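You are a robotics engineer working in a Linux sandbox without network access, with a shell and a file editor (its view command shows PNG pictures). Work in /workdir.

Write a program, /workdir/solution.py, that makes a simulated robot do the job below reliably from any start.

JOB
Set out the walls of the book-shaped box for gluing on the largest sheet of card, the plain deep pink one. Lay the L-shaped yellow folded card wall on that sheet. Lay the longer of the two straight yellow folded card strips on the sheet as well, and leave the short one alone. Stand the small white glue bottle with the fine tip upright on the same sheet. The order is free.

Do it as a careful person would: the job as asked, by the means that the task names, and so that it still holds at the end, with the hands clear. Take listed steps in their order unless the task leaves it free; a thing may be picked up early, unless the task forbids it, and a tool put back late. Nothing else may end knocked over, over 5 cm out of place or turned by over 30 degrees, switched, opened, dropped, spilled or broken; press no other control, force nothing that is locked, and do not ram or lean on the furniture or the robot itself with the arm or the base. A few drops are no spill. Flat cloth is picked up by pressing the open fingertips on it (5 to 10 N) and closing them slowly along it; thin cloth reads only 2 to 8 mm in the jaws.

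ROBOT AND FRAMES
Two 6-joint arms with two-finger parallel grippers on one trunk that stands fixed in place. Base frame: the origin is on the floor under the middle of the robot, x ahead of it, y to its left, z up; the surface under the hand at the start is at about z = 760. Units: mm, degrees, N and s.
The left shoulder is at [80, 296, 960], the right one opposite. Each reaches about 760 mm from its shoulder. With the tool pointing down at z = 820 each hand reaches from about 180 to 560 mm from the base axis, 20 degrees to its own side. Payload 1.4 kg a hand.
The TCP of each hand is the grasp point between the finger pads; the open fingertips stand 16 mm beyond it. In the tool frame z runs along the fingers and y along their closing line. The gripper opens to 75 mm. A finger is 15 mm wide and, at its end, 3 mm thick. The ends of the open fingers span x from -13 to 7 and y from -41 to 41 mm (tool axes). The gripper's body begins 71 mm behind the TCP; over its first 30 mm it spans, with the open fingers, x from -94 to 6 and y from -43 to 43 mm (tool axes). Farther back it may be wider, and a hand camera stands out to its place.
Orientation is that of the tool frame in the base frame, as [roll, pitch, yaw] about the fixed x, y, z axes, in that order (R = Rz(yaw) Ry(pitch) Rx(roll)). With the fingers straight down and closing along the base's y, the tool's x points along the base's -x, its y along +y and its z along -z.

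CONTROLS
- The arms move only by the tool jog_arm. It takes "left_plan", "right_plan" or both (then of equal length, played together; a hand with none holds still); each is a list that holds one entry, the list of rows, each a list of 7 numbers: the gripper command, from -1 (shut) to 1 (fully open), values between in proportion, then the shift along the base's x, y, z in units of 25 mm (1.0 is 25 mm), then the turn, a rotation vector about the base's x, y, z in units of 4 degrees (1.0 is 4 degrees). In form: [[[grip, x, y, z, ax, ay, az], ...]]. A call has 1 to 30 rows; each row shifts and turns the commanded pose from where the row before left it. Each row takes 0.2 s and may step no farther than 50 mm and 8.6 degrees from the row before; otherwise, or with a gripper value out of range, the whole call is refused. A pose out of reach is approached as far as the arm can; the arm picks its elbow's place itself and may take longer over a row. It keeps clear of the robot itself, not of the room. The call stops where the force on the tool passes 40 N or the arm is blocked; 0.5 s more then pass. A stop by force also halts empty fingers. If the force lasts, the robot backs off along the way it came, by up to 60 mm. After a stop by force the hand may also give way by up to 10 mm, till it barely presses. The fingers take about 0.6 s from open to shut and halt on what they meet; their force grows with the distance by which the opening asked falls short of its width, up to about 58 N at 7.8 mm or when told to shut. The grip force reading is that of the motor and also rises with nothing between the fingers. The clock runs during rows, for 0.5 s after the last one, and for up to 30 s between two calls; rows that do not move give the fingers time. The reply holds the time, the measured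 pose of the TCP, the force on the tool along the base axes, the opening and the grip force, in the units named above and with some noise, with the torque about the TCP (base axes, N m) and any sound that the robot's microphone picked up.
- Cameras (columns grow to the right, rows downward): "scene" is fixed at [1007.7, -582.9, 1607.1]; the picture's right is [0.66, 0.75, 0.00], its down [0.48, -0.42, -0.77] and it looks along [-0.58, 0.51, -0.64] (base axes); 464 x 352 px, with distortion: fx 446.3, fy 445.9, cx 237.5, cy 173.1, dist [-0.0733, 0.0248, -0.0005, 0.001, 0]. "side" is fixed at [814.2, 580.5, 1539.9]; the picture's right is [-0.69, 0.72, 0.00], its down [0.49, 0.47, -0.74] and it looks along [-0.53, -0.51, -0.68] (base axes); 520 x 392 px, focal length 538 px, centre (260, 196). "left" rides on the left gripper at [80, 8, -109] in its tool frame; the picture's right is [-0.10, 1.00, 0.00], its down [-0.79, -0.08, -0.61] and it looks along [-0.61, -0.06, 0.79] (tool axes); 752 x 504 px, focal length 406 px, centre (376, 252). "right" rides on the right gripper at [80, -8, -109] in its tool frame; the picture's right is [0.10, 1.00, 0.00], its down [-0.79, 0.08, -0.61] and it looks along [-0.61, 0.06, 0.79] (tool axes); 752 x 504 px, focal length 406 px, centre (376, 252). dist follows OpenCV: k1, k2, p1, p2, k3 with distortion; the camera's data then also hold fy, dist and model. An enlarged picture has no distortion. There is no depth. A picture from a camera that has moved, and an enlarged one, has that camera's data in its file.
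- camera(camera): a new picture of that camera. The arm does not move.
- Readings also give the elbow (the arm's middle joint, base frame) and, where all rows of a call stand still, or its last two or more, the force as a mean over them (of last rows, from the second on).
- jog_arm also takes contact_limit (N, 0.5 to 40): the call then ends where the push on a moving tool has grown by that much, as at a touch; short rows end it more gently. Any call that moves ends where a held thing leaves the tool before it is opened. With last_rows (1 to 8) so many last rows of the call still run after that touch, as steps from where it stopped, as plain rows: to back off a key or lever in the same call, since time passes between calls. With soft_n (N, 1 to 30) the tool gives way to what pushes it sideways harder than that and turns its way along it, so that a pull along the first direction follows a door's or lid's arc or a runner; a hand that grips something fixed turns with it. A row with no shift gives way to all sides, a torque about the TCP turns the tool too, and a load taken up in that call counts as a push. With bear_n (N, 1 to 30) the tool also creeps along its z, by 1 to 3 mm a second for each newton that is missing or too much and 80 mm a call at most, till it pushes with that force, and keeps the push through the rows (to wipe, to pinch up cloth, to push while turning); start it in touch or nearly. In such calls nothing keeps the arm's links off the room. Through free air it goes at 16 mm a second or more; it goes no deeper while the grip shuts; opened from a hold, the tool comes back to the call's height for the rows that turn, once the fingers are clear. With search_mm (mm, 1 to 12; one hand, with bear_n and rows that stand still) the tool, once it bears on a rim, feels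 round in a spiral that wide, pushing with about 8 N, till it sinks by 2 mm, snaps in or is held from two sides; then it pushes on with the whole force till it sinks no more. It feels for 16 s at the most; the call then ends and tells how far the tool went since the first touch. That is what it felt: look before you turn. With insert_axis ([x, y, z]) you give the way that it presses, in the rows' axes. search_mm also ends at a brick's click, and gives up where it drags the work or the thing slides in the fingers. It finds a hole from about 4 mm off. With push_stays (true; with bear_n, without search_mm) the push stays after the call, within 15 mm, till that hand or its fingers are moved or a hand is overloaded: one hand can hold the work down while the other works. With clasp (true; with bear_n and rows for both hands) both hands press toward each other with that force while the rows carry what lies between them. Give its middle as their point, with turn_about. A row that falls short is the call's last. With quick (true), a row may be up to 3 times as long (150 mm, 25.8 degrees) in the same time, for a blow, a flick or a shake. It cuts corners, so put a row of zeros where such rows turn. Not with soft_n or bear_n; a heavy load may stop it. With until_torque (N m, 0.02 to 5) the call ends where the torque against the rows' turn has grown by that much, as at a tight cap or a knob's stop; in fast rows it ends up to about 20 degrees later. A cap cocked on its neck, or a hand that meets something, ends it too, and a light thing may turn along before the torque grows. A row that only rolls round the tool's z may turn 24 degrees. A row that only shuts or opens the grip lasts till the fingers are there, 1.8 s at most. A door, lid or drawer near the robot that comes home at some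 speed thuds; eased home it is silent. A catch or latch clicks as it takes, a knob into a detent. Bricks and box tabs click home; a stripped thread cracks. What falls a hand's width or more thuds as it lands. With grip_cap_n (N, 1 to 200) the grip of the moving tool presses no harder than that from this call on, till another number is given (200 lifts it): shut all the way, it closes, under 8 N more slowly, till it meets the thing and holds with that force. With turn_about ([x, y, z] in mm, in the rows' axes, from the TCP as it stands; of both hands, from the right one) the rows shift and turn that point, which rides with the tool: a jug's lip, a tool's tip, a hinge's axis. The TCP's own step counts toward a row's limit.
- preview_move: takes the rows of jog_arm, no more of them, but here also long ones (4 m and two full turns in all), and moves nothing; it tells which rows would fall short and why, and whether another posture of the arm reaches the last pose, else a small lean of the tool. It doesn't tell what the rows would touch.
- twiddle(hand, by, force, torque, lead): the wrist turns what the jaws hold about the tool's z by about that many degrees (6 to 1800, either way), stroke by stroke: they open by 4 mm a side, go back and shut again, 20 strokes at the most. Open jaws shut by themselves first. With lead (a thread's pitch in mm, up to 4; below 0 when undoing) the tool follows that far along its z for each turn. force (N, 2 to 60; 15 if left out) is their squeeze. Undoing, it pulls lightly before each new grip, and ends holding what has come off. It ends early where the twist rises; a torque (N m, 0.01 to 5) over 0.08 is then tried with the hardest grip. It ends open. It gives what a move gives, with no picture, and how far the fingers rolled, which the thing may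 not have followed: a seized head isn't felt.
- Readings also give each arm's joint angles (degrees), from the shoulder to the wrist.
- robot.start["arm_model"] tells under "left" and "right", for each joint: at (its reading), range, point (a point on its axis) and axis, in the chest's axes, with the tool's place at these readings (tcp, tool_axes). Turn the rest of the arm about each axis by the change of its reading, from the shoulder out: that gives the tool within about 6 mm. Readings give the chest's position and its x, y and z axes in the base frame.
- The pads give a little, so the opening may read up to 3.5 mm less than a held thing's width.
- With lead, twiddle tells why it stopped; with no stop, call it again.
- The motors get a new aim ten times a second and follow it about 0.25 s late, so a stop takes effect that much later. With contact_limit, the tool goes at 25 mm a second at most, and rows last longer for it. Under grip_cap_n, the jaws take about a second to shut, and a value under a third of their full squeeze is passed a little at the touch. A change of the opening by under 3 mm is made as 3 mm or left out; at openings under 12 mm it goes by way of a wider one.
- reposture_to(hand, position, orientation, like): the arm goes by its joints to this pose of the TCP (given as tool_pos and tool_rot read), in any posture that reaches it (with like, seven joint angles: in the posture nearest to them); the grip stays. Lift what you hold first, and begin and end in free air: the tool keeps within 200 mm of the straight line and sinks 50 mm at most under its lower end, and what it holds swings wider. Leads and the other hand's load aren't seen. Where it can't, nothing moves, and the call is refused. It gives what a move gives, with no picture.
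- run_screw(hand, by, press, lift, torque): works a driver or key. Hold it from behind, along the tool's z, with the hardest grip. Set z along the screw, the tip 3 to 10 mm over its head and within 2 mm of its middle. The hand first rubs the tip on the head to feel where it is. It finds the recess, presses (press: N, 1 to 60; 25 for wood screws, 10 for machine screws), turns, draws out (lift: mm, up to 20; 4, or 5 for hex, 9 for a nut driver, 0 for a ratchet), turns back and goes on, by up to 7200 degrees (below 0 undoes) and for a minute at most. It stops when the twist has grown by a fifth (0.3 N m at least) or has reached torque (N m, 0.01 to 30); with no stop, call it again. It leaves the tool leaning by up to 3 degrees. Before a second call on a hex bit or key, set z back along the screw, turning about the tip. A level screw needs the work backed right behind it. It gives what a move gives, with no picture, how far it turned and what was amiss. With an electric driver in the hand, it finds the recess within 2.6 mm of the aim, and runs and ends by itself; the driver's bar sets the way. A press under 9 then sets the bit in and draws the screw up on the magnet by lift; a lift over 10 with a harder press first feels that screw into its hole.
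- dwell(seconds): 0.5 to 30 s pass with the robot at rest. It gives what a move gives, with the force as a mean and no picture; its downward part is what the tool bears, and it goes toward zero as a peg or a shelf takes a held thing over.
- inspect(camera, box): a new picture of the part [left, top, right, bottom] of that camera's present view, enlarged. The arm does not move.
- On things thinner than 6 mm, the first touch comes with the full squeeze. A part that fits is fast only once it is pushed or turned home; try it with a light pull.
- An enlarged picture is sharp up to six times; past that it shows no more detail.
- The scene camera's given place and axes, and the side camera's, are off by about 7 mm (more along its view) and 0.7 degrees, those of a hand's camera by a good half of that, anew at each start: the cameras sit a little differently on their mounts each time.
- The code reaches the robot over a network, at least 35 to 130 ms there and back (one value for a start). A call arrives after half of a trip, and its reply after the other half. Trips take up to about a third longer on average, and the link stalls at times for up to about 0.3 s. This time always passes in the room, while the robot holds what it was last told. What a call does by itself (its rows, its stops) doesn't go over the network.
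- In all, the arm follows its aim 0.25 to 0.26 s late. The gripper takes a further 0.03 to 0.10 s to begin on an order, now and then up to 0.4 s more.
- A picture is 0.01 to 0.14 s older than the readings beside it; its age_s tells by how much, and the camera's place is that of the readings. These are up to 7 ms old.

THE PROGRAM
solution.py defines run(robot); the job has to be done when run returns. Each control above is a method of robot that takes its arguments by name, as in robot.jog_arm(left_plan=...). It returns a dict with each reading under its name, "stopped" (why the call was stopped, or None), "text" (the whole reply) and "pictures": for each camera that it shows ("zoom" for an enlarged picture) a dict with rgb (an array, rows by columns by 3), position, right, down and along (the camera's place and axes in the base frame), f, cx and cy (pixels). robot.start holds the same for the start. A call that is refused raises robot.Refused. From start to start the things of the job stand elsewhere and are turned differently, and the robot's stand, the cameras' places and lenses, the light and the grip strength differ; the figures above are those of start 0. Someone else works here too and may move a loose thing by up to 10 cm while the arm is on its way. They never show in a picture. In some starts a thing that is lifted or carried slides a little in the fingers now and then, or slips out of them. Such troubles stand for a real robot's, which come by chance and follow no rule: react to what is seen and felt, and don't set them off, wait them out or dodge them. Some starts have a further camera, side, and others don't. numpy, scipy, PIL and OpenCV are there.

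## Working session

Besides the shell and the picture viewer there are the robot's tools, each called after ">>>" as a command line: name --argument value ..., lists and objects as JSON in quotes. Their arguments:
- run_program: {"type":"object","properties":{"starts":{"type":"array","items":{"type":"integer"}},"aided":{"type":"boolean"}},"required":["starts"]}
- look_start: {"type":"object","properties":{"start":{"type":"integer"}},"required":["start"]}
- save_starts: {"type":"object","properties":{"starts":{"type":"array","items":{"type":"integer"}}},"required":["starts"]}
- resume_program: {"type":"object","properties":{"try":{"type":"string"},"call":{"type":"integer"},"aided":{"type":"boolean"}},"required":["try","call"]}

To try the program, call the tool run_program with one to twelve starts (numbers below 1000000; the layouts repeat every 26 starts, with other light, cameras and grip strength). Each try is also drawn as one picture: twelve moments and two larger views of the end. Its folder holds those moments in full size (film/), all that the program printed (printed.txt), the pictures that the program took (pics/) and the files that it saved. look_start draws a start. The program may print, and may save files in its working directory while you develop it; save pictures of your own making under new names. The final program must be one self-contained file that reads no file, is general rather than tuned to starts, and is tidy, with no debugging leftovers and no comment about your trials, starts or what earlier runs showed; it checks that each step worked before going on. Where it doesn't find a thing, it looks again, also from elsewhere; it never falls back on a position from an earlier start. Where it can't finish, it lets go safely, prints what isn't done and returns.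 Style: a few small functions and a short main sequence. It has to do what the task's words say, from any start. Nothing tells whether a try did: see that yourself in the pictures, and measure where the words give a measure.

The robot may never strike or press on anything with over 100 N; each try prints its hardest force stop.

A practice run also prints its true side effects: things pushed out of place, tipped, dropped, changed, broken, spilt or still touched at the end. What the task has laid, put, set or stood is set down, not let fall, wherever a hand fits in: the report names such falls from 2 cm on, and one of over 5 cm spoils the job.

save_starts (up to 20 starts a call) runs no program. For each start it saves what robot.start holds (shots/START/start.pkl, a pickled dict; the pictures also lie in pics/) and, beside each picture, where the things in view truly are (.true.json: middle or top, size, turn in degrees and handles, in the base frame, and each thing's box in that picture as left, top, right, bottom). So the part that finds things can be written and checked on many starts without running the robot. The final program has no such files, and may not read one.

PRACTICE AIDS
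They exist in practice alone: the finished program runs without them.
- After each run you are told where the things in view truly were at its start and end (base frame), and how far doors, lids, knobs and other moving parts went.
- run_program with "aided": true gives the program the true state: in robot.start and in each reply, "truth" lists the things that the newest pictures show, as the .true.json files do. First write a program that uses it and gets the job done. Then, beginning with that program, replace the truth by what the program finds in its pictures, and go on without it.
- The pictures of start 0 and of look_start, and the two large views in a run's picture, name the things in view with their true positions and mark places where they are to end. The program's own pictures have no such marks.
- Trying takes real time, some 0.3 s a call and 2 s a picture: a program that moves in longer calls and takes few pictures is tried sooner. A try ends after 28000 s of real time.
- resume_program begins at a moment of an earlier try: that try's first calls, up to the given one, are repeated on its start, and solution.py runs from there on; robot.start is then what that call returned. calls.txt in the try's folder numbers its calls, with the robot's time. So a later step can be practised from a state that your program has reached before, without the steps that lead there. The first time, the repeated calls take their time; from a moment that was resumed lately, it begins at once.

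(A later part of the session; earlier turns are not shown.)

>>> run_program --starts '[201,208,209,213,222]' --aided true

```text
start 201: the program ran to its end; ended at 412 s after 283 calls; force stops 0; side effects: none; picture: runs/011_start201/film.png
truly, at the start (base frame, mm): folded card corner middle [367.0, 77.0, 769.0], turned -90.0 degrees; sheet of card middle [580.0, -100.0, 762.0], turned 0.0 degrees; long folded card strip middle [406.0, -126.0, 772.0], turned 0.0 degrees; fine-tip glue bottle middle [368.0, -156.0, 801.0], turned -101.0 degrees; yellow fold middle [400.0, -137.0, 789.0], turned to -0.0 degrees (shut -41.0, open 135.0); yellow fold middle [317.0, -131.0, 779.0], turned to -0.1 degrees (shut -40.0, open 40.0); yellow fold middle [406.0, -134.0, 785.0], turned to -0.0 degrees (shut -43.0, open 133.0); yellow fold middle [406.0, -132.0, 781.0], turned to -0.0 degrees (shut -45.0, open 131.0); yellow fold middle [317.0, -126.0, 771.0], turned to -0.1 degrees (shut -40.0, open 40.0); yellow fold middle [286.0, 443.0, 765.0], turned to 0.0 degrees (shut -40.0, open 40.0); yellow fold middle [293.0, 443.0, 765.0], turned to -0.0 degrees (shut -40.0, open 40.0); yellow fold middle [300.0, 443.0, 765.0], turned to 0.0 degrees (shut -40.0, open 40.0); yellow fold middle [307.0, 443.0, 765.0], turned to -0.0 degrees (shut -40.0, open 40.0); yellow fold middle [314.0, 443.0, 765.0], turned to 0.0 degrees (shut -40.0, open 40.0); yellow fold middle [322.0, 443.0, 765.0], turned to -0.0 degrees (shut -40.0, open 40.0); yellow fold middle [406.0, -129.0, 776.0], turned to -0.5 degrees (shut -47.0, open 129.0)
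truly, at the end (base frame, mm): folded card corner middle [594.0, -83.0, 771.0], turned -179.0 degrees; sheet of card middle [579.0, -100.0, 762.0], turned 0.0 degrees; long folded card strip middle [553.0, -47.0, 769.0], turned 59.0 degrees; fine-tip glue bottle middle [519.0, -212.0, 803.0], turned 40.0 degrees; yellow fold middle [286.0, 500.0, 765.0], turned to 0.0 degrees (shut -67.0, open 109.0); yellow fold middle [286.0, 443.0, 765.0], turned to 0.0 degrees (shut -40.0, open 40.0); short folded card strip middle [300.0, 500.0, 765.0], turned -90.0 degrees; yellow fold middle [300.0, 443.0, 765.0], turned to 0.0 degrees (shut -40.0, open 40.0); yellow fold middle [314.0, 500.0, 765.0], turned to -0.0 degrees (shut -67.0, open 109.0); yellow fold middle [314.0, 443.0, 765.0], turned to 0.0 degrees (shut -40.0, open 40.0); yellow fold middle [329.0, 500.0, 765.0], turned to 0.0 degrees (shut -67.0, open 109.0)
truly, parts that move: yellow fold turns from -41 (shut) to 135 (open) degrees: -0 at the start, -0 to -0 on the way, -0 at the end; yellow fold turns from -40 (shut) to 40 (open) degrees: -0.1 at the start, -0.1 to -0.1 on the way, -0.1 at the end; yellow fold turns from -43 (shut) to 133 (open) degrees: -0 at the start, -0 to -0 on the way, -0 at the end; yellow fold turns from -45 (shut) to 131 (open) degrees: -0 at the start, -0 to -0 on the way, -0 at the end; yellow fold turns from -40 (shut) to 40 (open) degrees: -0.1 at the start, -0.1 to -0.1 on the way, -0.1 at the end; yellow fold turns from -40 (shut) to 40 (open) degrees: 0 at the start, 0 to 0 on the way, 0 at the end; yellow fold turns from -40 (shut) to 40 (open) degrees: 0 at the start, 0 to 0 on the way, 0 at the end; yellow fold turns from -40 (shut) to 40 (open) degrees: 0 at the start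, 0 to 0 on the way, 0 at the end
Looking again: the glue bottle is no longer where it was seen.
Looking again: staged slip.
All three things are on the sheet.

start 208: the program ran to its end; ended at 587 s after 425 calls; force stops 0; side effects: none; picture: runs/011_start208/film.png
truly, at the start (base frame, mm): folded card corner middle [330.0, 368.0, 770.0], turned 125.0 degrees; sheet of card middle [530.0, 50.0, 762.0], turned 0.0 degrees; long folded card strip middle [356.0, 13.0, 768.0], turned 0.0 degrees; fine-tip glue bottle middle [369.0, -58.0, 801.0], turned -161.0 degrees; yellow fold middle [324.0, 292.0, 783.0], turned to 0.0 degrees (shut -4.0, open 15.0); yellow fold middle [368.0, 322.0, 795.0], turned to 0.0 degrees (shut -9.0, open 23.0); yellow fold middle [324.0, 293.0, 776.0], turned to 0.0 degrees (shut -6.0, open 11.0); yellow fold middle [279.0, 294.0, 782.0], turned to 0.0 degrees (shut -5.0, open 16.0); yellow fold middle [279.0, 295.0, 779.0], turned to 0.0 degrees (shut -6.0, open 14.0); yellow fold middle [324.0, 293.0, 769.0], turned to 0.0 degrees (shut -4.0, open 8.0); yellow fold middle [267.0, -3.0, 766.0], turned to 0.0 degrees (shut -40.0, open 40.0); yellow fold middle [369.0, 323.0, 783.0], turned to 0.0 degrees (shut -6.0, open 14.0); yellow fold middle [267.0, 2.0, 766.0], turned to -0.1 degrees (shut -40.0, open 40.0); yellow fold middle [324.0, 293.0, 762.0], turned to 0.0 degrees (shut -4.0, open 5.0); yellow fold middle [279.0, 295.0, 772.0], turned to 0.0 degrees (shut -5.0, open 9.0); yellow fold middle [267.0, 7.0, 767.0], turned to -0.1 degrees (shut -40.0, open 40.0)
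truly, at the end (base frame, mm): folded card corner middle [522.0, 20.0, 771.0], turned 0.0 degrees; sheet of card middle [530.0, 51.0, 762.0], turned -1.0 degrees; long folded card strip middle [537.0, 162.0, 769.0], turned 0.0 degrees; fine-tip glue bottle middle [535.0, -40.0, 803.0], turned -17.0 degrees; yellow fold middle [236.0, 593.0, 765.0], turned to 0.0 degrees (shut -40.0, open 40.0); yellow fold middle [250.0, 593.0, 765.0], turned to 0.0 degrees (shut -40.0, open 40.0); yellow fold middle [265.0, 593.0, 765.0], turned to 0.0 degrees (shut -40.0, open 40.0); yellow fold middle [236.0, 650.0, 765.0], turned to 0.0 degrees (shut -67.0, open 109.0); short folded card strip middle [250.0, 650.0, 765.0], turned -90.0 degrees; yellow fold middle [265.0, 650.0, 765.0], turned to -0.0 degrees (shut -67.0, open 109.0); yellow fold middle [279.0, 650.0, 765.0], turned to 0.0 degrees (shut -67.0, open 109.0)
truly, parts that move: yellow fold turns from -4 (shut) to 15 (open) degrees: 0 at the start, 0 to 0 on the way, 0 at the end; yellow fold turns from -9 (shut) to 23 (open) degrees: 0 at the start, 0 to 0 on the way, 0 at the end; yellow fold turns from -6 (shut) to 11 (open) degrees: 0 at the start, 0 to 0 on the way, 0 at the end; yellow fold turns from -5 (shut) to 16 (open) degrees: 0 at the start, 0 to 0 on the way, 0 at the end; yellow fold turns from -6 (shut) to 14 (open) degrees: 0 at the start, 0 to 0 on the way, 0 at the end; yellow fold turns from -4 (shut) to 8 (open) degrees: 0 at the start, 0 to 0 on the way, 0 at the end; yellow fold turns from -40 (shut) to 40 (open) degrees: 0 at the start, -0.1 to 0 on the way, -0.1 at the end; yellow fold turns from -6 (shut) to 14 (open) degrees: 0 at the start, 0 to 0.1 on the way, 0.1 at the end
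Looking again: the glue bottle is no longer where it was seen.
Looking again: staged slip.
Looking again: the glue bottle is not in the fingers as it should be.
All three things are on the sheet.

start 209: the program ran to its end; ended at 410 s after 281 calls; force stops 0; side effects: none; picture: runs/011_start209/film.png
truly, at the start (base frame, mm): folded card corner middle [322.0, 117.0, 769.0], turned 25.0 degrees; sheet of card middle [530.0, -50.0, 762.0], turned 0.0 degrees; long folded card strip middle [356.0, -87.0, 768.0], turned 0.0 degrees; fine-tip glue bottle middle [338.0, -161.0, 801.0], turned -10.0 degrees; yellow fold middle [292.0, 37.0, 805.0], turned to 0.0 degrees (shut -9.0, open 23.0); yellow fold middle [294.0, 36.0, 797.0], turned to 0.0 degrees (shut -7.0, open 15.0); yellow fold middle [271.0, 86.0, 794.0], turned to 0.0 degrees (shut -9.0, open 23.0); yellow fold middle [271.0, 86.0, 788.0], turned to 0.0 degrees (shut -7.0, open 15.0); yellow fold middle [294.0, 35.0, 788.0], turned to 0.0 degrees (shut -6.0, open 14.0); yellow fold middle [271.0, 85.0, 782.0], turned to 0.0 degrees (shut -6.0, open 14.0); yellow fold middle [295.0, 35.0, 781.0], turned to 0.0 degrees (shut -6.0, open 12.0); yellow fold middle [272.0, 85.0, 777.0], turned to 0.0 degrees (shut -6.0, open 12.0); yellow fold middle [295.0, 35.0, 774.0], turned to 0.0 degrees (shut -5.0, open 11.0); yellow fold middle [272.0, 85.0, 771.0], turned to 0.0 degrees (shut -5.0, open 11.0); yellow fold middle [272.0, 85.0, 767.0], turned to 0.0 degrees (shut -5.0, open 9.0); yellow fold middle [295.0, 35.0, 768.0], turned to 0.0 degrees (shut -5.0, open 9.0)
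truly, at the end (base frame, mm): folded card corner middle [515.0, -11.0, 771.0], turned 1.0 degrees; sheet of card middle [530.0, -50.0, 762.0], turned 0.0 degrees; long folded card strip middle [518.0, -61.0, 769.0], turned 73.0 degrees; fine-tip glue bottle middle [567.0, -142.0, 803.0], turned -169.0 degrees; yellow fold middle [229.0, 550.0, 765.0], turned to 0.0 degrees (shut -67.0, open 109.0); yellow fold middle [236.0, 550.0, 765.0], turned to 0.0 degrees (shut -67.0, open 109.0); yellow fold middle [243.0, 550.0, 765.0], turned to -0.0 degrees (shut -67.0, open 109.0); short folded card strip middle [250.0, 550.0, 765.0], turned -90.0 degrees; yellow fold middle [257.0, 550.0, 765.0], turned to 0.0 degrees (shut -67.0, open 109.0); yellow fold middle [265.0, 550.0, 765.0], turned to -0.0 degrees (shut -67.0, open 109.0); yellow fold middle [272.0, 550.0, 765.0], turned to 0.0 degrees (shut -67.0, open 109.0); yellow fold middle [279.0, 550.0, 765.0], turned to 0.0 degrees (shut -67.0, open 109.0); card blank middle [475.0, -410.0, 760.0], turned -88.0 degrees
truly, parts that move: yellow fold turns from -9 (shut) to 23 (open) degrees: 0 at the start, 0 to 0 on the way, 0 at the end; yellow fold turns from -7 (shut) to 15 (open) degrees: 0 at the start, 0 to 0 on the way, 0 at the end; yellow fold turns from -9 (shut) to 23 (open) degrees: 0 at the start, 0 to 0 on the way, 0 at the end; yellow fold turns from -7 (shut) to 15 (open) degrees: 0 at the start, 0 to 0.7 on the way, 0.7 at the end; yellow fold turns from -6 (shut) to 14 (open) degrees: 0 at the start, 0 to 0 on the way, 0 at the end; yellow fold turns from -6 (shut) to 14 (open) degrees: 0 at the start, 0 to 0 on the way, 0 at the end; yellow fold turns from -6 (shut) to 12 (open) degrees: 0 at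 the start, 0 to 0 on the way, 0 at the end; yellow fold turns from -6 (shut) to 12 (open) degrees: 0 at the start, 0 to 0 on the way, 0 at the end
Looking again: the glue bottle is no longer where it was seen.
Looking again: staged slip.
All three things are on the sheet.

start 213: the program ran to its end; ended at 193 s after 131 calls; force stops 17, the hardest at 40 N; side effects: none; picture: runs/011_start213/film.png
truly, at the start (base frame, mm): folded card corner middle [343.0, 73.0, 769.0], turned 0.0 degrees; sheet of card middle [530.0, -100.0, 762.0], turned 0.0 degrees; long folded card strip middle [356.0, -137.0, 768.0], turned 0.0 degrees; fine-tip glue bottle middle [333.0, -173.0, 801.0], turned -80.0 degrees; yellow fold middle [282.0, 13.0, 805.0], turned to 0.0 degrees (shut -9.0, open 23.0); yellow fold middle [283.0, 67.0, 794.0], turned to 0.0 degrees (shut -9.0, open 23.0); yellow fold middle [283.0, 12.0, 797.0], turned to 0.0 degrees (shut -7.0, open 15.0); yellow fold middle [283.0, 66.0, 788.0], turned to 0.0 degrees (shut -7.0, open 15.0); yellow fold middle [283.0, 66.0, 782.0], turned to 0.0 degrees (shut -6.0, open 14.0); yellow fold middle [283.0, 11.0, 788.0], turned to 0.0 degrees (shut -6.0, open 14.0); yellow fold middle [284.0, 65.0, 777.0], turned to 0.0 degrees (shut -6.0, open 12.0); yellow fold middle [284.0, 121.0, 782.0], turned to 0.0 degrees (shut -4.0, open 15.0); yellow fold middle [284.0, 121.0, 780.0], turned to 0.0 degrees (shut -6.0, open 14.0); yellow fold middle [283.0, 10.0, 781.0], turned to 0.0 degrees (shut -6.0, open 12.0); yellow fold middle [284.0, 65.0, 771.0], turned to 0.0 degrees (shut -5.0, open 11.0); yellow fold middle [284.0, 120.0, 776.0], turned to 0.0 degrees (shut -6.0, open 11.0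)
truly, at the end (base frame, mm): folded card corner middle [343.0, 73.0, 769.0], turned 0.0 degrees; sheet of card middle [531.0, -100.0, 762.0], turned 0.0 degrees; long folded card strip middle [356.0, -134.0, 768.0], turned -2.0 degrees; fine-tip glue bottle middle [525.0, -196.0, 803.0], turned -162.0 degrees; yellow fold middle [356.0, -149.0, 768.0], turned to -0.0 degrees (shut -43.0, open 133.0); yellow fold middle [356.0, -144.0, 768.0], turned to 0.0 degrees (shut -45.0, open 131.0); yellow fold middle [356.0, -139.0, 768.0], turned to -0.5 degrees (shut -47.0, open 129.0); yellow fold middle [357.0, -128.0, 768.0], turned to 0.0 degrees (shut -49.0, open 127.0); yellow fold middle [349.0, -153.0, 767.0], turned to -0.0 degrees (shut -41.0, open 135.0); yellow fold middle [357.0, -123.0, 768.0], turned to -1.7 degrees (shut -51.0, open 125.0); yellow fold middle [350.0, -120.0, 768.0], turned to -2.1 degrees (shut -25.0, open 151.0); card frame middle [727.0, -40.0, 762.0], turned -95.0 degrees; yellow fold middle [236.0, 500.0, 765.0], turned to 0.0 degrees (shut -67.0, open 109.0); yellow fold middle [236.0, 557.0, 765.0], turned to 0.0 degrees (shut -40.0, open 40.0); short folded card strip middle [250.0, 500.0, 765.0], turned -90.0 degrees; yellow fold middle [236.0, 443.0, 765.0], turned to 0.0 degrees (shut -40.0, open 40.0)
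truly, parts that move: yellow fold turns from -9 (shut) to 23 (open) degrees: 0 at the start, 0 to 0 on the way, 0 at the end; yellow fold turns from -9 (shut) to 23 (open) degrees: 0 at the start, 0 to 0 on the way, 0 at the end; yellow fold turns from -7 (shut) to 15 (open) degrees: 0 at the start, 0 to 0 on the way, 0 at the end; yellow fold turns from -7 (shut) to 15 (open) degrees: 0 at the start, 0 to 0 on the way, 0 at the end; yellow fold turns from -6 (shut) to 14 (open) degrees: 0 at the start, 0 to 0 on the way, 0 at the end; yellow fold turns from -6 (shut) to 14 (open) degrees: 0 at the start, 0 to 0 on the way, 0 at the end; yellow fold turns from -6 (shut) to 12 (open) degrees: 0 at the start, 0 to 0 on the way, 0 at the end; yellow fold turns from -4 (shut) to 15 (open) degrees: 0 at the start, 0 to 0 on the way, 0 at the end
 was stopped: stopped in row 3 (right hand): the force on the tool passed its limit at 40 N (the readings are from after the stop); the commanded pose is now the measured one.
Looking again: the right hand was stopped: stopped in row 3 (right hand): the force on the tool passed its limit at 40 N (the readings are from after the stop); the commanded pose is now the measured one.
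Looking again: the right hand was stopped: stopped in row 3 (right hand): the force on the tool passed its limit at 40 N (the readings are from after the stop); the commanded pose is now the measured one.
Looking again: the right hand was stopped: stopped in row 4 (right hand): the force on the tool passed its limit at 40 N (the readings are from after the stop); the commanded pose is now the measured one.
Looking again: the right hand was stopped: stopped in row 3 (right hand): the force on the tool passed its limit at 40 N (the readings are from after the stop); the commanded pose is now the measured one.
Looking again: the right hand was stopped: stopped in row 3 (right hand): the force on the tool passed its limit at 40 N (the readings are from after the stop); the commanded pose is now the measured one.
Looking again: the right hand was stopped: stopped in row 4 (right hand): the force on the tool passed its limit at 40 N (the readings are from after the stop); the commanded pose is now the measured one.
Looking again: the right hand was stopped: stopped in row 3 (right hand): the force on the tool passed its limit at 40 N (the readings are from after the stop); the commanded pose is now the measured one.
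Looking again: the right hand was stopped: stopped in row 3 (right hand): the force on the tool passed its limit at 40 N (the readings are from after the stop); the commanded pose is now the measured one.
Looking again: the right hand was stopped: stopped in row 4 (right hand): the force on the tool passed its limit at 40 N (the readings are from after the stop); the commanded pose is now the measured one.
Looking again: the right hand was stopped: stopped in row 3 (right hand): the force on the tool passed its limit at 40 N (the readings are from after the stop); the commanded pose is now the measured one.
Looking again: the right hand was stopped: stopped in row 3 (right hand): the force on the tool passed its limit at 40 N (the readings are from after the stop); the commanded pose is now the measured one.
Not seen to be on the sheet: L-shaped wall, glue bottle, long strip.

start 222: the program ran to its end; ended at 271 s after 199 calls; force stops 0; side effects: none; picture: runs/011_start222/film.png
truly, at the start (base frame, mm): folded card corner middle [389.0, 200.0, 769.0], turned -160.0 degrees; sheet of card middle [580.0, -100.0, 762.0], turned 0.0 degrees; long folded card strip middle [407.0, -136.0, 768.0], turned -3.0 degrees; fine-tip glue bottle middle [312.0, -169.0, 801.0], turned -109.0 degrees; yellow fold middle [376.0, 108.0, 801.0], turned to 0.0 degrees (shut -8.0, open 21.0); yellow fold middle [374.0, 108.0, 793.0], turned to 0.0 degrees (shut -6.0, open 14.0); yellow fold middle [374.0, 108.0, 786.0], turned to 0.0 degrees (shut -6.0, open 12.0); yellow fold middle [374.0, 108.0, 779.0], turned to 0.0 degrees (shut -5.0, open 10.0); yellow fold middle [411.0, 120.0, 793.0], turned to 0.0 degrees (shut -8.0, open 21.0); yellow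 fold middle [373.0, 108.0, 773.0], turned to 0.0 degrees (shut -5.0, open 9.0); yellow fold middle [410.0, 120.0, 787.0], turned to 0.0 degrees (shut -6.0, open 14.0); yellow fold middle [373.0, 108.0, 767.0], turned to 0.0 degrees (shut -4.0, open 7.0); yellow fold middle [410.0, 120.0, 782.0], turned to 0.0 degrees (shut -6.0, open 12.0); yellow fold middle [374.0, 108.0, 763.0], turned to 0.0 degrees (shut -4.0, open 6.0); yellow fold middle [410.0, 120.0, 776.0], turned to 0.0 degrees (shut -5.0, open 10.0); yellow fold middle [410.0, 120.0, 772.0], turned to 0.0 degrees (shut -5.0, open 9.0)
truly, at the end (base frame, mm): folded card corner middle [587.0, -38.0, 771.0], turned -90.0 degrees; sheet of card middle [580.0, -100.0, 762.0], turned 0.0 degrees; long folded card strip middle [588.0, -207.0, 769.0], turned 0.0 degrees; fine-tip glue bottle middle [531.0, -116.0, 803.0], turned -37.0 degrees; yellow fold middle [286.0, 500.0, 765.0], turned to 0.0 degrees (shut -67.0, open 109.0); yellow fold middle [286.0, 443.0, 765.0], turned to 0.0 degrees (shut -40.0, open 40.0); short folded card strip middle [300.0, 500.0, 765.0], turned -90.0 degrees; yellow fold middle [300.0, 443.0, 765.0], turned to 0.0 degrees (shut -40.0, open 40.0); yellow fold middle [314.0, 500.0, 765.0], turned to -0.0 degrees (shut -67.0, open 109.0); yellow fold middle [315.0, 557.0, 765.0], turned to 0.0 degrees (shut -40.0, open 40.0); yellow fold middle [314.0, 443.0, 765.0], turned to 0.0 degrees (shut -40.0, open 40.0); yellow fold middle [329.0, 500.0, 765.0], turned to 0.0 degrees (shut -67.0, open 109.0)
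truly, parts that move: yellow fold turns from -8 (shut) to 21 (open) degrees: 0 at the start, 0 to 0 on the way, 0 at the end; yellow fold turns from -6 (shut) to 14 (open) degrees: 0 at the start, 0 to 0 on the way, 0 at the end; yellow fold turns from -6 (shut) to 12 (open) degrees: 0 at the start, 0 to 0 on the way, 0 at the end; yellow fold turns from -5 (shut) to 10 (open) degrees: 0 at the start, 0 to 0 on the way, 0 at the end; yellow fold turns from -8 (shut) to 21 (open) degrees: 0 at the start, 0 to 0 on the way, 0 at the end; yellow fold turns from -5 (shut) to 9 (open) degrees: 0 at the start, 0 to 0 on the way, 0 at the end; yellow fold turns from -6 (shut) to 14 (open) degrees: 0 at the start, 0 to 0 on the way, 0 at the end; yellow fold turns from -4 (shut) to 7 (open) degrees: 0 at the start, 0 to 0 on the way, 0 at the end
Looking again: the glue bottle is no longer where it was seen.
Looking again: staged slip.
All three things are on the sheet.
```

```bash
cd /workdir; ls; ls runs | tail -20; cat runs/011_start213/notes.txt | head -150
```

```text
aided.py
build.sh
core.py
crop.py
dev.py
exp1.py
kin.py
logs.py
mont.py
pics
rs.py
runs
shadow.py
shots
showlog.py
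solution.py
src
start0
sub.py
summ.py
t.py
t2.py
t_a.py
tdisp.py
tfind.py
tile.py
tplan.py
tright.py
trouble.py
truth.py
ts.sh
tshots.py
tsurv.py
v
009_start110
009_start111
009_start112
009_start113
009_start114
010_start129
010_start130
010_start137
010_start141
010_start142
010_start143
010_start144
010_start147
010_start148
010_start152
011_start201
011_start208
011_start209
011_start213
011_start222
calib [532.8 -98.8  -0.1] [0.6 0.8 0.6 0.7 0.8 0.6 0.7 1.1 0.7 1. ] [array([-0.5, -0.4,  0.5,  3.8, -0.9, -0.3, 14.8,  6.5, -3. ]), array([ 0. , -0.4,  0.6, -1. ,  2.4,  4. , -6. , -5.7, -3. ])]
survey0 t55 2 maps [532.6 -98.9  -0.1] strip [-1.  1.  0.] m-161 wall [ 0. -2.  0.] m-146 short [261. 496.  88.] m-502 bottle [-0. -0.  0.] m-105
move0 bottle left [  0.   0.  17. 270.] 37.0 [484.6 -82.8  59.9]
STAGE moved bottle slip bottle
  close [-0.8  0.   0. ] bottle [-1. -0.  0.]
  STAGED move bottle [ 335.  -171.5    0. ] [ 307.1 -214.4    8.9]
  let go [25.8, 25.8, 25.8, 25.8] 74.8 [-149.3  -31.3   73.3] [-3.0, 3.8, -1.8]
  TROUBLE the glue bottle is no longer where it was seen t124
survey1 t138 3 maps [532.5 -98.9  -0.1] strip [-2.  1.  0.] m-163 wall [-2. -2.  0.] m-148 short [261. 497.  89.] m-502 bottle [-3.  1.  0.] m-133
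move1 bottle right [ 0.  0. 17. 90.] 18.0 [ 548.3 -194.9  269.9]
  close [ 0.  -1.5  0. ] bottle [-3. -0.  0.]
  STAGED slip bottle [ 546.  -194.9  825.7    0.7  -14. ]
  let go [] 59.7 [27.4  5.2 11.2] [0.8, 0.5, -1.3]
  TROUBLE the right hand was stopped: stopped in row 4 (right hand): the force on the tool passed its limit at 40 N (the readings are from after the stop); the commanded pose is now the measured one t177
```

```bash
cd /workdir; wc -l src/*.py; cat src/0_head.py src/1_shapes.py src/2_arm.py
```

```text
   77 src/0_head.py
   81 src/1_shapes.py
  164 src/2_arm.py
  277 src/3_view.py
  249 src/4_find.py
  227 src/5_plan.py
   83 src/6_act.py
   28 src/7_main.py
 1186 total
"""Set out the L-shaped wall, the long strip and the glue bottle on the pink sheet.

Both arms are first calibrated on the edges of the sheet. Then, thing by thing, the desk is
surveyed, a grasp and a spot are planned, and the thing is moved and looked at again.
Units are mm and degrees. A thing's pose is (x, y, yaw); a hand's pose is (x, y, z, heading,
pitch): the fingers lean by pitch toward the heading and close across it.
"""
from collections import namedtuple
from contextlib import suppress
from copy import copy
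from itertools import combinations, permutations, product
from operator import itemgetter

import cv2
import numpy as np
from scipy.optimize import least_squares
from scipy.spatial.transform import Rotation

TABLE = 760.0
SHEET_Z = 762.0
SHEET_HALF = np.array([105.0, 148.5])
UP = np.array([0.0, 0.0, 1.0])
OPEN = 75.0
FINGERTIP = 16.0
TRAVEL_Z = 885.0
ROUNDS = 14

first = itemgetter(0)


class Trouble(Exception):
    """A step did not work, and the things have to be looked at anew."""


# ---------------------------------------------------------------- geometry

def wrap(angle, period=360.0):
    return (angle + period / 2) % period - period / 2


def unit(yaw):
    a = np.radians(yaw)
    return np.stack([np.cos(a), np.sin(a), 0 * a], -1)


def turn(vector):
    return cv2.Rodrigues(np.radians(vector))[0]


def placed(points, pose):
    """Points of a thing's own frame in the base frame; poses and points broadcast."""
    pose = np.asarray(pose, float)
    c, s = np.cos(np.radians(pose[..., 2])), np.sin(np.radians(pose[..., 2]))
    x, y = points[..., 0], points[..., 1]
    rest = [points[..., i] for i in range(2, points.shape[-1])]
    return np.stack(np.broadcast_arrays(pose[..., 0] + c * x - s * y, pose[..., 1] + s * x + c * y, *rest), -1)


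def relative(points, pose):
    """The inverse of placed, for one pose."""
    shift = np.zeros(points.shape[-1])
    shift[:2] = pose[:2]
    return placed(points - shift, (0, 0, -pose[2]))


def frame(hand):
    """Place and axes of the tool for hand poses."""
    heading, pitch = hand[..., 3], np.radians(hand[..., 4])[..., None]
    ahead, c, s = unit(heading), np.cos(pitch), np.sin(pitch)
    return hand[..., :3], np.stack([-c * ahead - s * UP, unit(heading + 90.0), s * ahead - c * UP], -1)


def box(*values):
    """All points that have one of the given values on each axis."""
    return np.array(list(product(*values)), float)


# ---------------------------------------------------------------- the things

Shape = namedtuple("Shape", [
    "name", "colour",
    "parts",    # convex pieces that make the outline
    "shaded",   # how many of the first parts may be too shaded to show their colour
    "posts",    # upright cylinders (x, y, height, radius) that fill the thing
    "turns",    # yaws under which it looks the same
    "grasps",   # (x, y, z, heading) of the fingertips
    "pitches",  # leans of the hand for a grasp
    "opening",  # of the jaws before and after the grasp
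    "held",     # least and most width in the jaws
    "squeeze",  # grip force
    "release",  # how much higher and more pitched the hand lets go than it took hold
])
Thing = namedtuple("Thing", "shape pose")
PITCHES = np.array([0.0, 10.0, 18.0, 25.0, 31.0, 37.0])


def apart(things, left_out):
    names = [thing.shape.name for thing in left_out]
    return [thing for thing in things if thing.shape.name not in names]


def is_round(shape):
    return len(shape.turns) > 2


def row_of(start, end, count):
    return np.linspace(np.array(start, float), np.array(end, float), count)


def wall_shape():
    """The pleated L, whose two legs rise from the corner to their ends."""
    parts = [np.vstack([box((-64, -53), [89], (0, 18)), box((-64, -53), [-89], (0, 51))]),
             np.vstack([box([-64], (78, 89), (0, 18)), box([64], (78, 89), (0, 47))])]
    posts = np.vstack([row_of((-58, 83, 21, 9), (-58, -84, 56, 9), 12), row_of((-43, 83, 25, 9), (59, 83, 50, 9), 8)])
    grasps = [(-58.5, y, 4, heading) for y in (45, 25, 5, -15) for heading in (90, -90)]
    grasps += [(x, 83.5, 4, heading) for x in (-20, 0) for heading in (0, 180)]
    return Shape("L-shaped wall", "card", parts, 0, posts, [0], np.array(grasps), PITCHES,
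                 opening=40, held=(6, 20), squeeze=6, release=(2, 0))


def strip_shape(lean):
    """The pleated strip, lying flat or leaning on something by one of its long sides."""
    section = placed(box((-17, 17), (-6, 6)), (0, 0, lean))
    section[:, 1] -= section[:, 1].min()
    body = np.array([(x, y, z) for x in (-85, 85) for y, z in section])
    posts = np.vstack([row_of((-80, y, z, 8), (80, y, z, 8), 12) for y, z in ((-11, 13), (11, body[:, 2].max() + 1))])
    grasps = box(range(-60, 61, 15), [0], [2.5], [0, 180] if lean else [0])
    return Shape("long strip", "card", [body], 0, posts, [0] if lean else [0, 180], grasps, PITCHES,
                 opening=62, held=(0.4, 26), squeeze=6, release=(3.5, 0))


def short_strip_shape():
    posts = np.vstack([row_of((-48, y, 12, 11), (48, y, 12, 11), 6) for y in (-19, 0, 19)])
    return STRIP._replace(name="short strip", parts=[box((-56, 56), (-28, 28), (0, 9))], posts=posts)


def bottle_shape():
    profile = [[(12, 0), (13, 2), (13, 30)], [(13, 30), (13, 40), (12, 45), (8, 49)],
               [(8, 48), (8, 59)], [(4, 59), (2, 71)]]
    parts = [np.vstack([unit(np.arange(0, 360, 22.5)) * radius + z * UP for radius, z in piece]) for piece in profile]
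    posts = np.array([(0, 0, 47, 14), (0, 0, 61, 9), (0, 0, 83, 4)], float)
    return Shape("glue bottle", "white", parts, 1, posts, range(0, 360, 15), box([0], [0], [17], [0]), PITCHES,
                 opening=56, held=(20, 31), squeeze=10, release=(0, 0))


def fallen_bottle_shape():
    """The bottle on its side, with its tip along x."""
    parts = [part[:, ::-1] + (-25, 0, 13) for part in BOTTLE.parts]
    posts = np.vstack([row_of((-14, 0, 27, 14), (12, 0, 27, 14), 3), row_of((28, 0, 22, 9), (54, 0, 15, 4), 3)])
    return BOTTLE._replace(parts=parts, shaded=0, posts=posts, turns=[0], grasps=box([0], [0], [3], [0, 180]))


WALL, STRIP, LEANING_STRIP, BOTTLE = wall_shape(), strip_shape(0), strip_shape(52), bottle_shape()
SHORT_STRIP, FALLEN_BOTTLE = short_strip_shape(), fallen_bottle_shape()
RISING_BOTTLE = FALLEN_BOTTLE._replace(grasps=box([0], [0], [3], [180]), pitches=np.array([44.0]), release=(6, -85))
WAYS_TO_LIE = [[WALL], [STRIP, LEANING_STRIP], [BOTTLE, FALLEN_BOTTLE]]


# ---------------------------------------------------------------- the arms

class Kinematics:
    """Closed-form joint angles of one arm, with the sizes from the robot's own model."""

    def __init__(self, model, chest):
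        point, tcp = np.array(model["point"]) + chest, np.array(model["tcp"]) + chest
        axes = np.array(model["tool_axes"]).T
        self.base = np.array([*point[0][:2], point[1][2]])
        self.offset = np.linalg.norm(point[1] - self.base)
        wrist = point[6] + axes[:, 2] * ((point[5] - point[6]) @ axes[:, 2])
        self.wrist = (wrist - tcp) @ axes
        self.links = [np.linalg.norm(v) for v in (point[3] - point[1], point[4] - point[3], wrist - point[4])]
        used = [0, 1, 3, 4, 5, 6]
        angles, _, pivots, _ = self.solve(tcp, axes)
        self.sign = np.sign((np.array(model["axis"])[used] * pivots).sum(1))
        self.zero = np.array(model["at"])[used] - self.sign * angles
        self.range = np.array(model["range"])[used]

    def solve(self, place, axes):
        """Angles, points and axes of the six joints, and the reach that is left over."""
        upper, fore, last = self.links
        wrist, z = place + axes @ self.wrist, axes[..., 2]
        rel = wrist - self.base
        yaw = np.arctan2(rel[..., 1], rel[..., 0])
        out, side = unit(np.degrees(yaw)), unit(np.degrees(yaw) + 90.0)

        def along(angle):
            return out * np.sin(angle)[..., None] + UP * np.cos(angle)[..., None]

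        tip = np.arctan2((z * out).sum(-1), z[..., 2])
        r, h = (rel * out).sum(-1) - self.offset - last * np.sin(tip), rel[..., 2] - last * np.cos(tip)
        span = np.hypot(r, h)
        lift = np.arctan2(r, h) - np.arccos(np.clip((upper**2 + span**2 - fore**2) / (2 * upper * span), -1, 1))
        bend = np.arccos(np.clip((span**2 - upper**2 - fore**2) / (2 * upper * fore), -1, 1))
        swing = np.arcsin(np.clip((z * side).sum(-1), -1, 1))
        pivot = along(tip - np.pi / 2)
        roll = np.arctan2(-(pivot * axes[..., 1]).sum(-1), (pivot * axes[..., 0]).sum(-1))
        angles = np.degrees(np.stack([yaw, lift, bend, tip - lift - bend, swing, roll], -1))
        shoulder = self.base + self.offset * out
        points = [self.base, shoulder, shoulder + upper * along(lift), wrist - last * along(tip), wrist, wrist]
        return angles, points, [UP, side, side, side, pivot, z], upper + fore - span

    def room(self, hand):
        """How far hand poses are from the arm's limits; below zero they are not to be used."""
        angles, _, _, slack = self.solve(*frame(hand))
        middle = self.range.mean(1)
        beyond = np.abs(wrap(self.sign * angles + self.zero - middle)) - (self.range[:, 1] - middle)
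        return np.minimum(-beyond.max(-1) - 10.0, slack - 12.0)

    def path(self, start, end, fractions):
        """Hand poses between two others, sweeping round the arm's base."""
        def polar(hand):
            x, y = hand[..., 0] - self.base[0], hand[..., 1] - self.base[1]
            bearing = np.degrees(np.arctan2(y, x))
            return np.stack([np.hypot(x, y), bearing, hand[..., 2], wrap(hand[..., 3] - bearing), hand[..., 4]], -1)
        a, b = polar(start)[..., None, :], polar(end)[..., None, :]
        radius, bearing, z, heading, pitch = np.moveaxis(a + (b - a) * fractions[:, None], -1, 0)
        x, y, _ = np.moveaxis(self.base + radius[..., None] * unit(bearing), -1, 0)
        return np.stack([x, y, z, heading + bearing, pitch], -1)


def bent(place, axes, points, pivots, offsets):
    """The tool's place and axes for six offsets of the joints and three of the arm's base."""
    for point, pivot, offset in zip(points[::-1], pivots[::-1], offsets[5::-1]):
        rotation = turn(pivot * offset)
        place, axes = point + rotation @ (place - point), rotation @ axes
    return place + offsets[6:], axes


class Arm:
    """Moves one hand to true poses, allowing for the calibrated joint offsets."""

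    def __init__(self, rig, side):
        self.rig, self.side = rig, side
        self.kin = Kinematics(rig.reply["arm_model"][side], np.array(rig.reply["chest position"]))
        self.outward = np.sign(self.kin.base[1])
        self.offsets = np.zeros(9)
        self.opening = OPEN

    @property
    def width(self):
        return self.rig.reply[self.side + "_width"]

    def reading(self):
        angles = self.rig.reply[self.side + "_tool_rot"]
        axes = Rotation.from_euler("xyz", angles, degrees=True).as_matrix()
        return np.array(self.rig.reply[self.side + "_tool_pos"]), axes

    def calibrate(self, angles, error):
        """Takes the joints' offsets, and the error that remains in the middle of the workspace."""
        middle = frame(np.array([350.0, 200 * self.outward, 850, 0, 0]))
        self.offsets = np.append(angles, np.zeros(3))
        self.offsets[6:] = middle[0] + error - self.true_frame(middle)[0]

    def true_frame(self, reading=None):
        reading = reading or self.reading()
        return bent(*reading, *self.kin.solve(*reading)[1:3], self.offsets)

    def hand(self):
        place, axes = self.true_frame()
        heading = np.degrees(np.arctan2(-axes[0, 1], axes[1, 1]))
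        return np.array([*place, heading, np.degrees(np.arctan2(-axes[2, 0], -axes[2, 2]))])

    def reading_for(self, hand):
        place, axes = want = frame(hand)
        for _ in range(3):
            got = self.true_frame((place, axes))
            place, axes = place + want[0] - got[0], want[1] @ got[1].T @ axes
        return place, axes

    def jog(self, rows, **options):
        """Plays rows of (shift, turn); tells why they were stopped, if they were."""
        grip = 2 * self.opening / OPEN - 1
        rows = [[grip, *(np.array(row[:3]) / 25), *(np.array(row[3:]) / 4)] for row in rows]
        for at in range(0, len(rows), 30):
            plan = {self.side + "_plan": [np.round(rows[at:at + 30], 4).tolist()]}
            self.rig.reply = self.rig.robot.jog_arm(**plan, **options)
            if self.rig.reply["stopped"]:
                return self.rig.reply["stopped"]
        return None

    def move(self, target, step=30.0):
        """Goes to a pose, starting and stopping gently, at about step mm a row."""
        start = self.hand()
        change = np.diff(self.kin.path(start, target, np.linspace(0, 1, 9)), axis=0) * (1, 1, 1, 6, 6)
        length = 8 * max(np.linalg.norm(part, axis=1).max() for part in (change[:, :3], change[:, 3:]))
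        count = int(length / step) + 1 + 2 * (length > step)
        speed = np.minimum(np.minimum(np.arange(count), np.arange(count)[::-1]) + 1, 3)
        poses = self.kin.path(start, target, np.cumsum(speed) / speed.sum())
        frames = [self.reading()] + [self.reading_for(pose) for pose in poses]
        rows = [[*(q - p), *Rotation.from_matrix(b @ a.T).as_rotvec(degrees=True)]
                for (p, a), (q, b) in zip(frames, frames[1:])]
        stopped = self.jog(rows)
        if stopped:
            raise Trouble(f"the {self.side} hand was stopped: {stopped}")

    def reach(self, target, step=30.0, tolerance=1.5):
        """Goes to a pose and takes up what the soft joints leave short."""
        for _ in range(4):
            self.move(target, step)
            if np.linalg.norm(self.hand()[:3] - target[:3]) < tolerance:
                break

    def grip(self, opening, rows=1, **options):
        """Changes the opening, in as many steps as there are rows."""
        openings = np.linspace(self.width, opening, rows + 1)[1:].clip(0, OPEN)
        plan = [[2 * value / OPEN - 1, 0, 0, 0, 0, 0, 0] for value in [*openings, opening]]
        self.opening = opening
        self.rig.reply = self.rig.robot.jog_arm(**{self.side + "_plan": [plan]}, **options)

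    def rise(self, z, step=30.0):
        hand = self.hand()
        if hand[2] < z - 5:
            self.move(np.array([*hand[:2], z, *hand[3:]]), step)

    def park(self):
        """Swings out to the side, clear of the desk's things and of the cameras' view."""
        target = np.array([*(self.kin.base + 215 * unit(80 * self.outward))[:2], 970, 80 * self.outward, 10])
        if np.linalg.norm(self.hand()[:3] - target[:3]) > 30:
            self.rise(TRAVEL_Z)
            self.move(target, 38.0)
```

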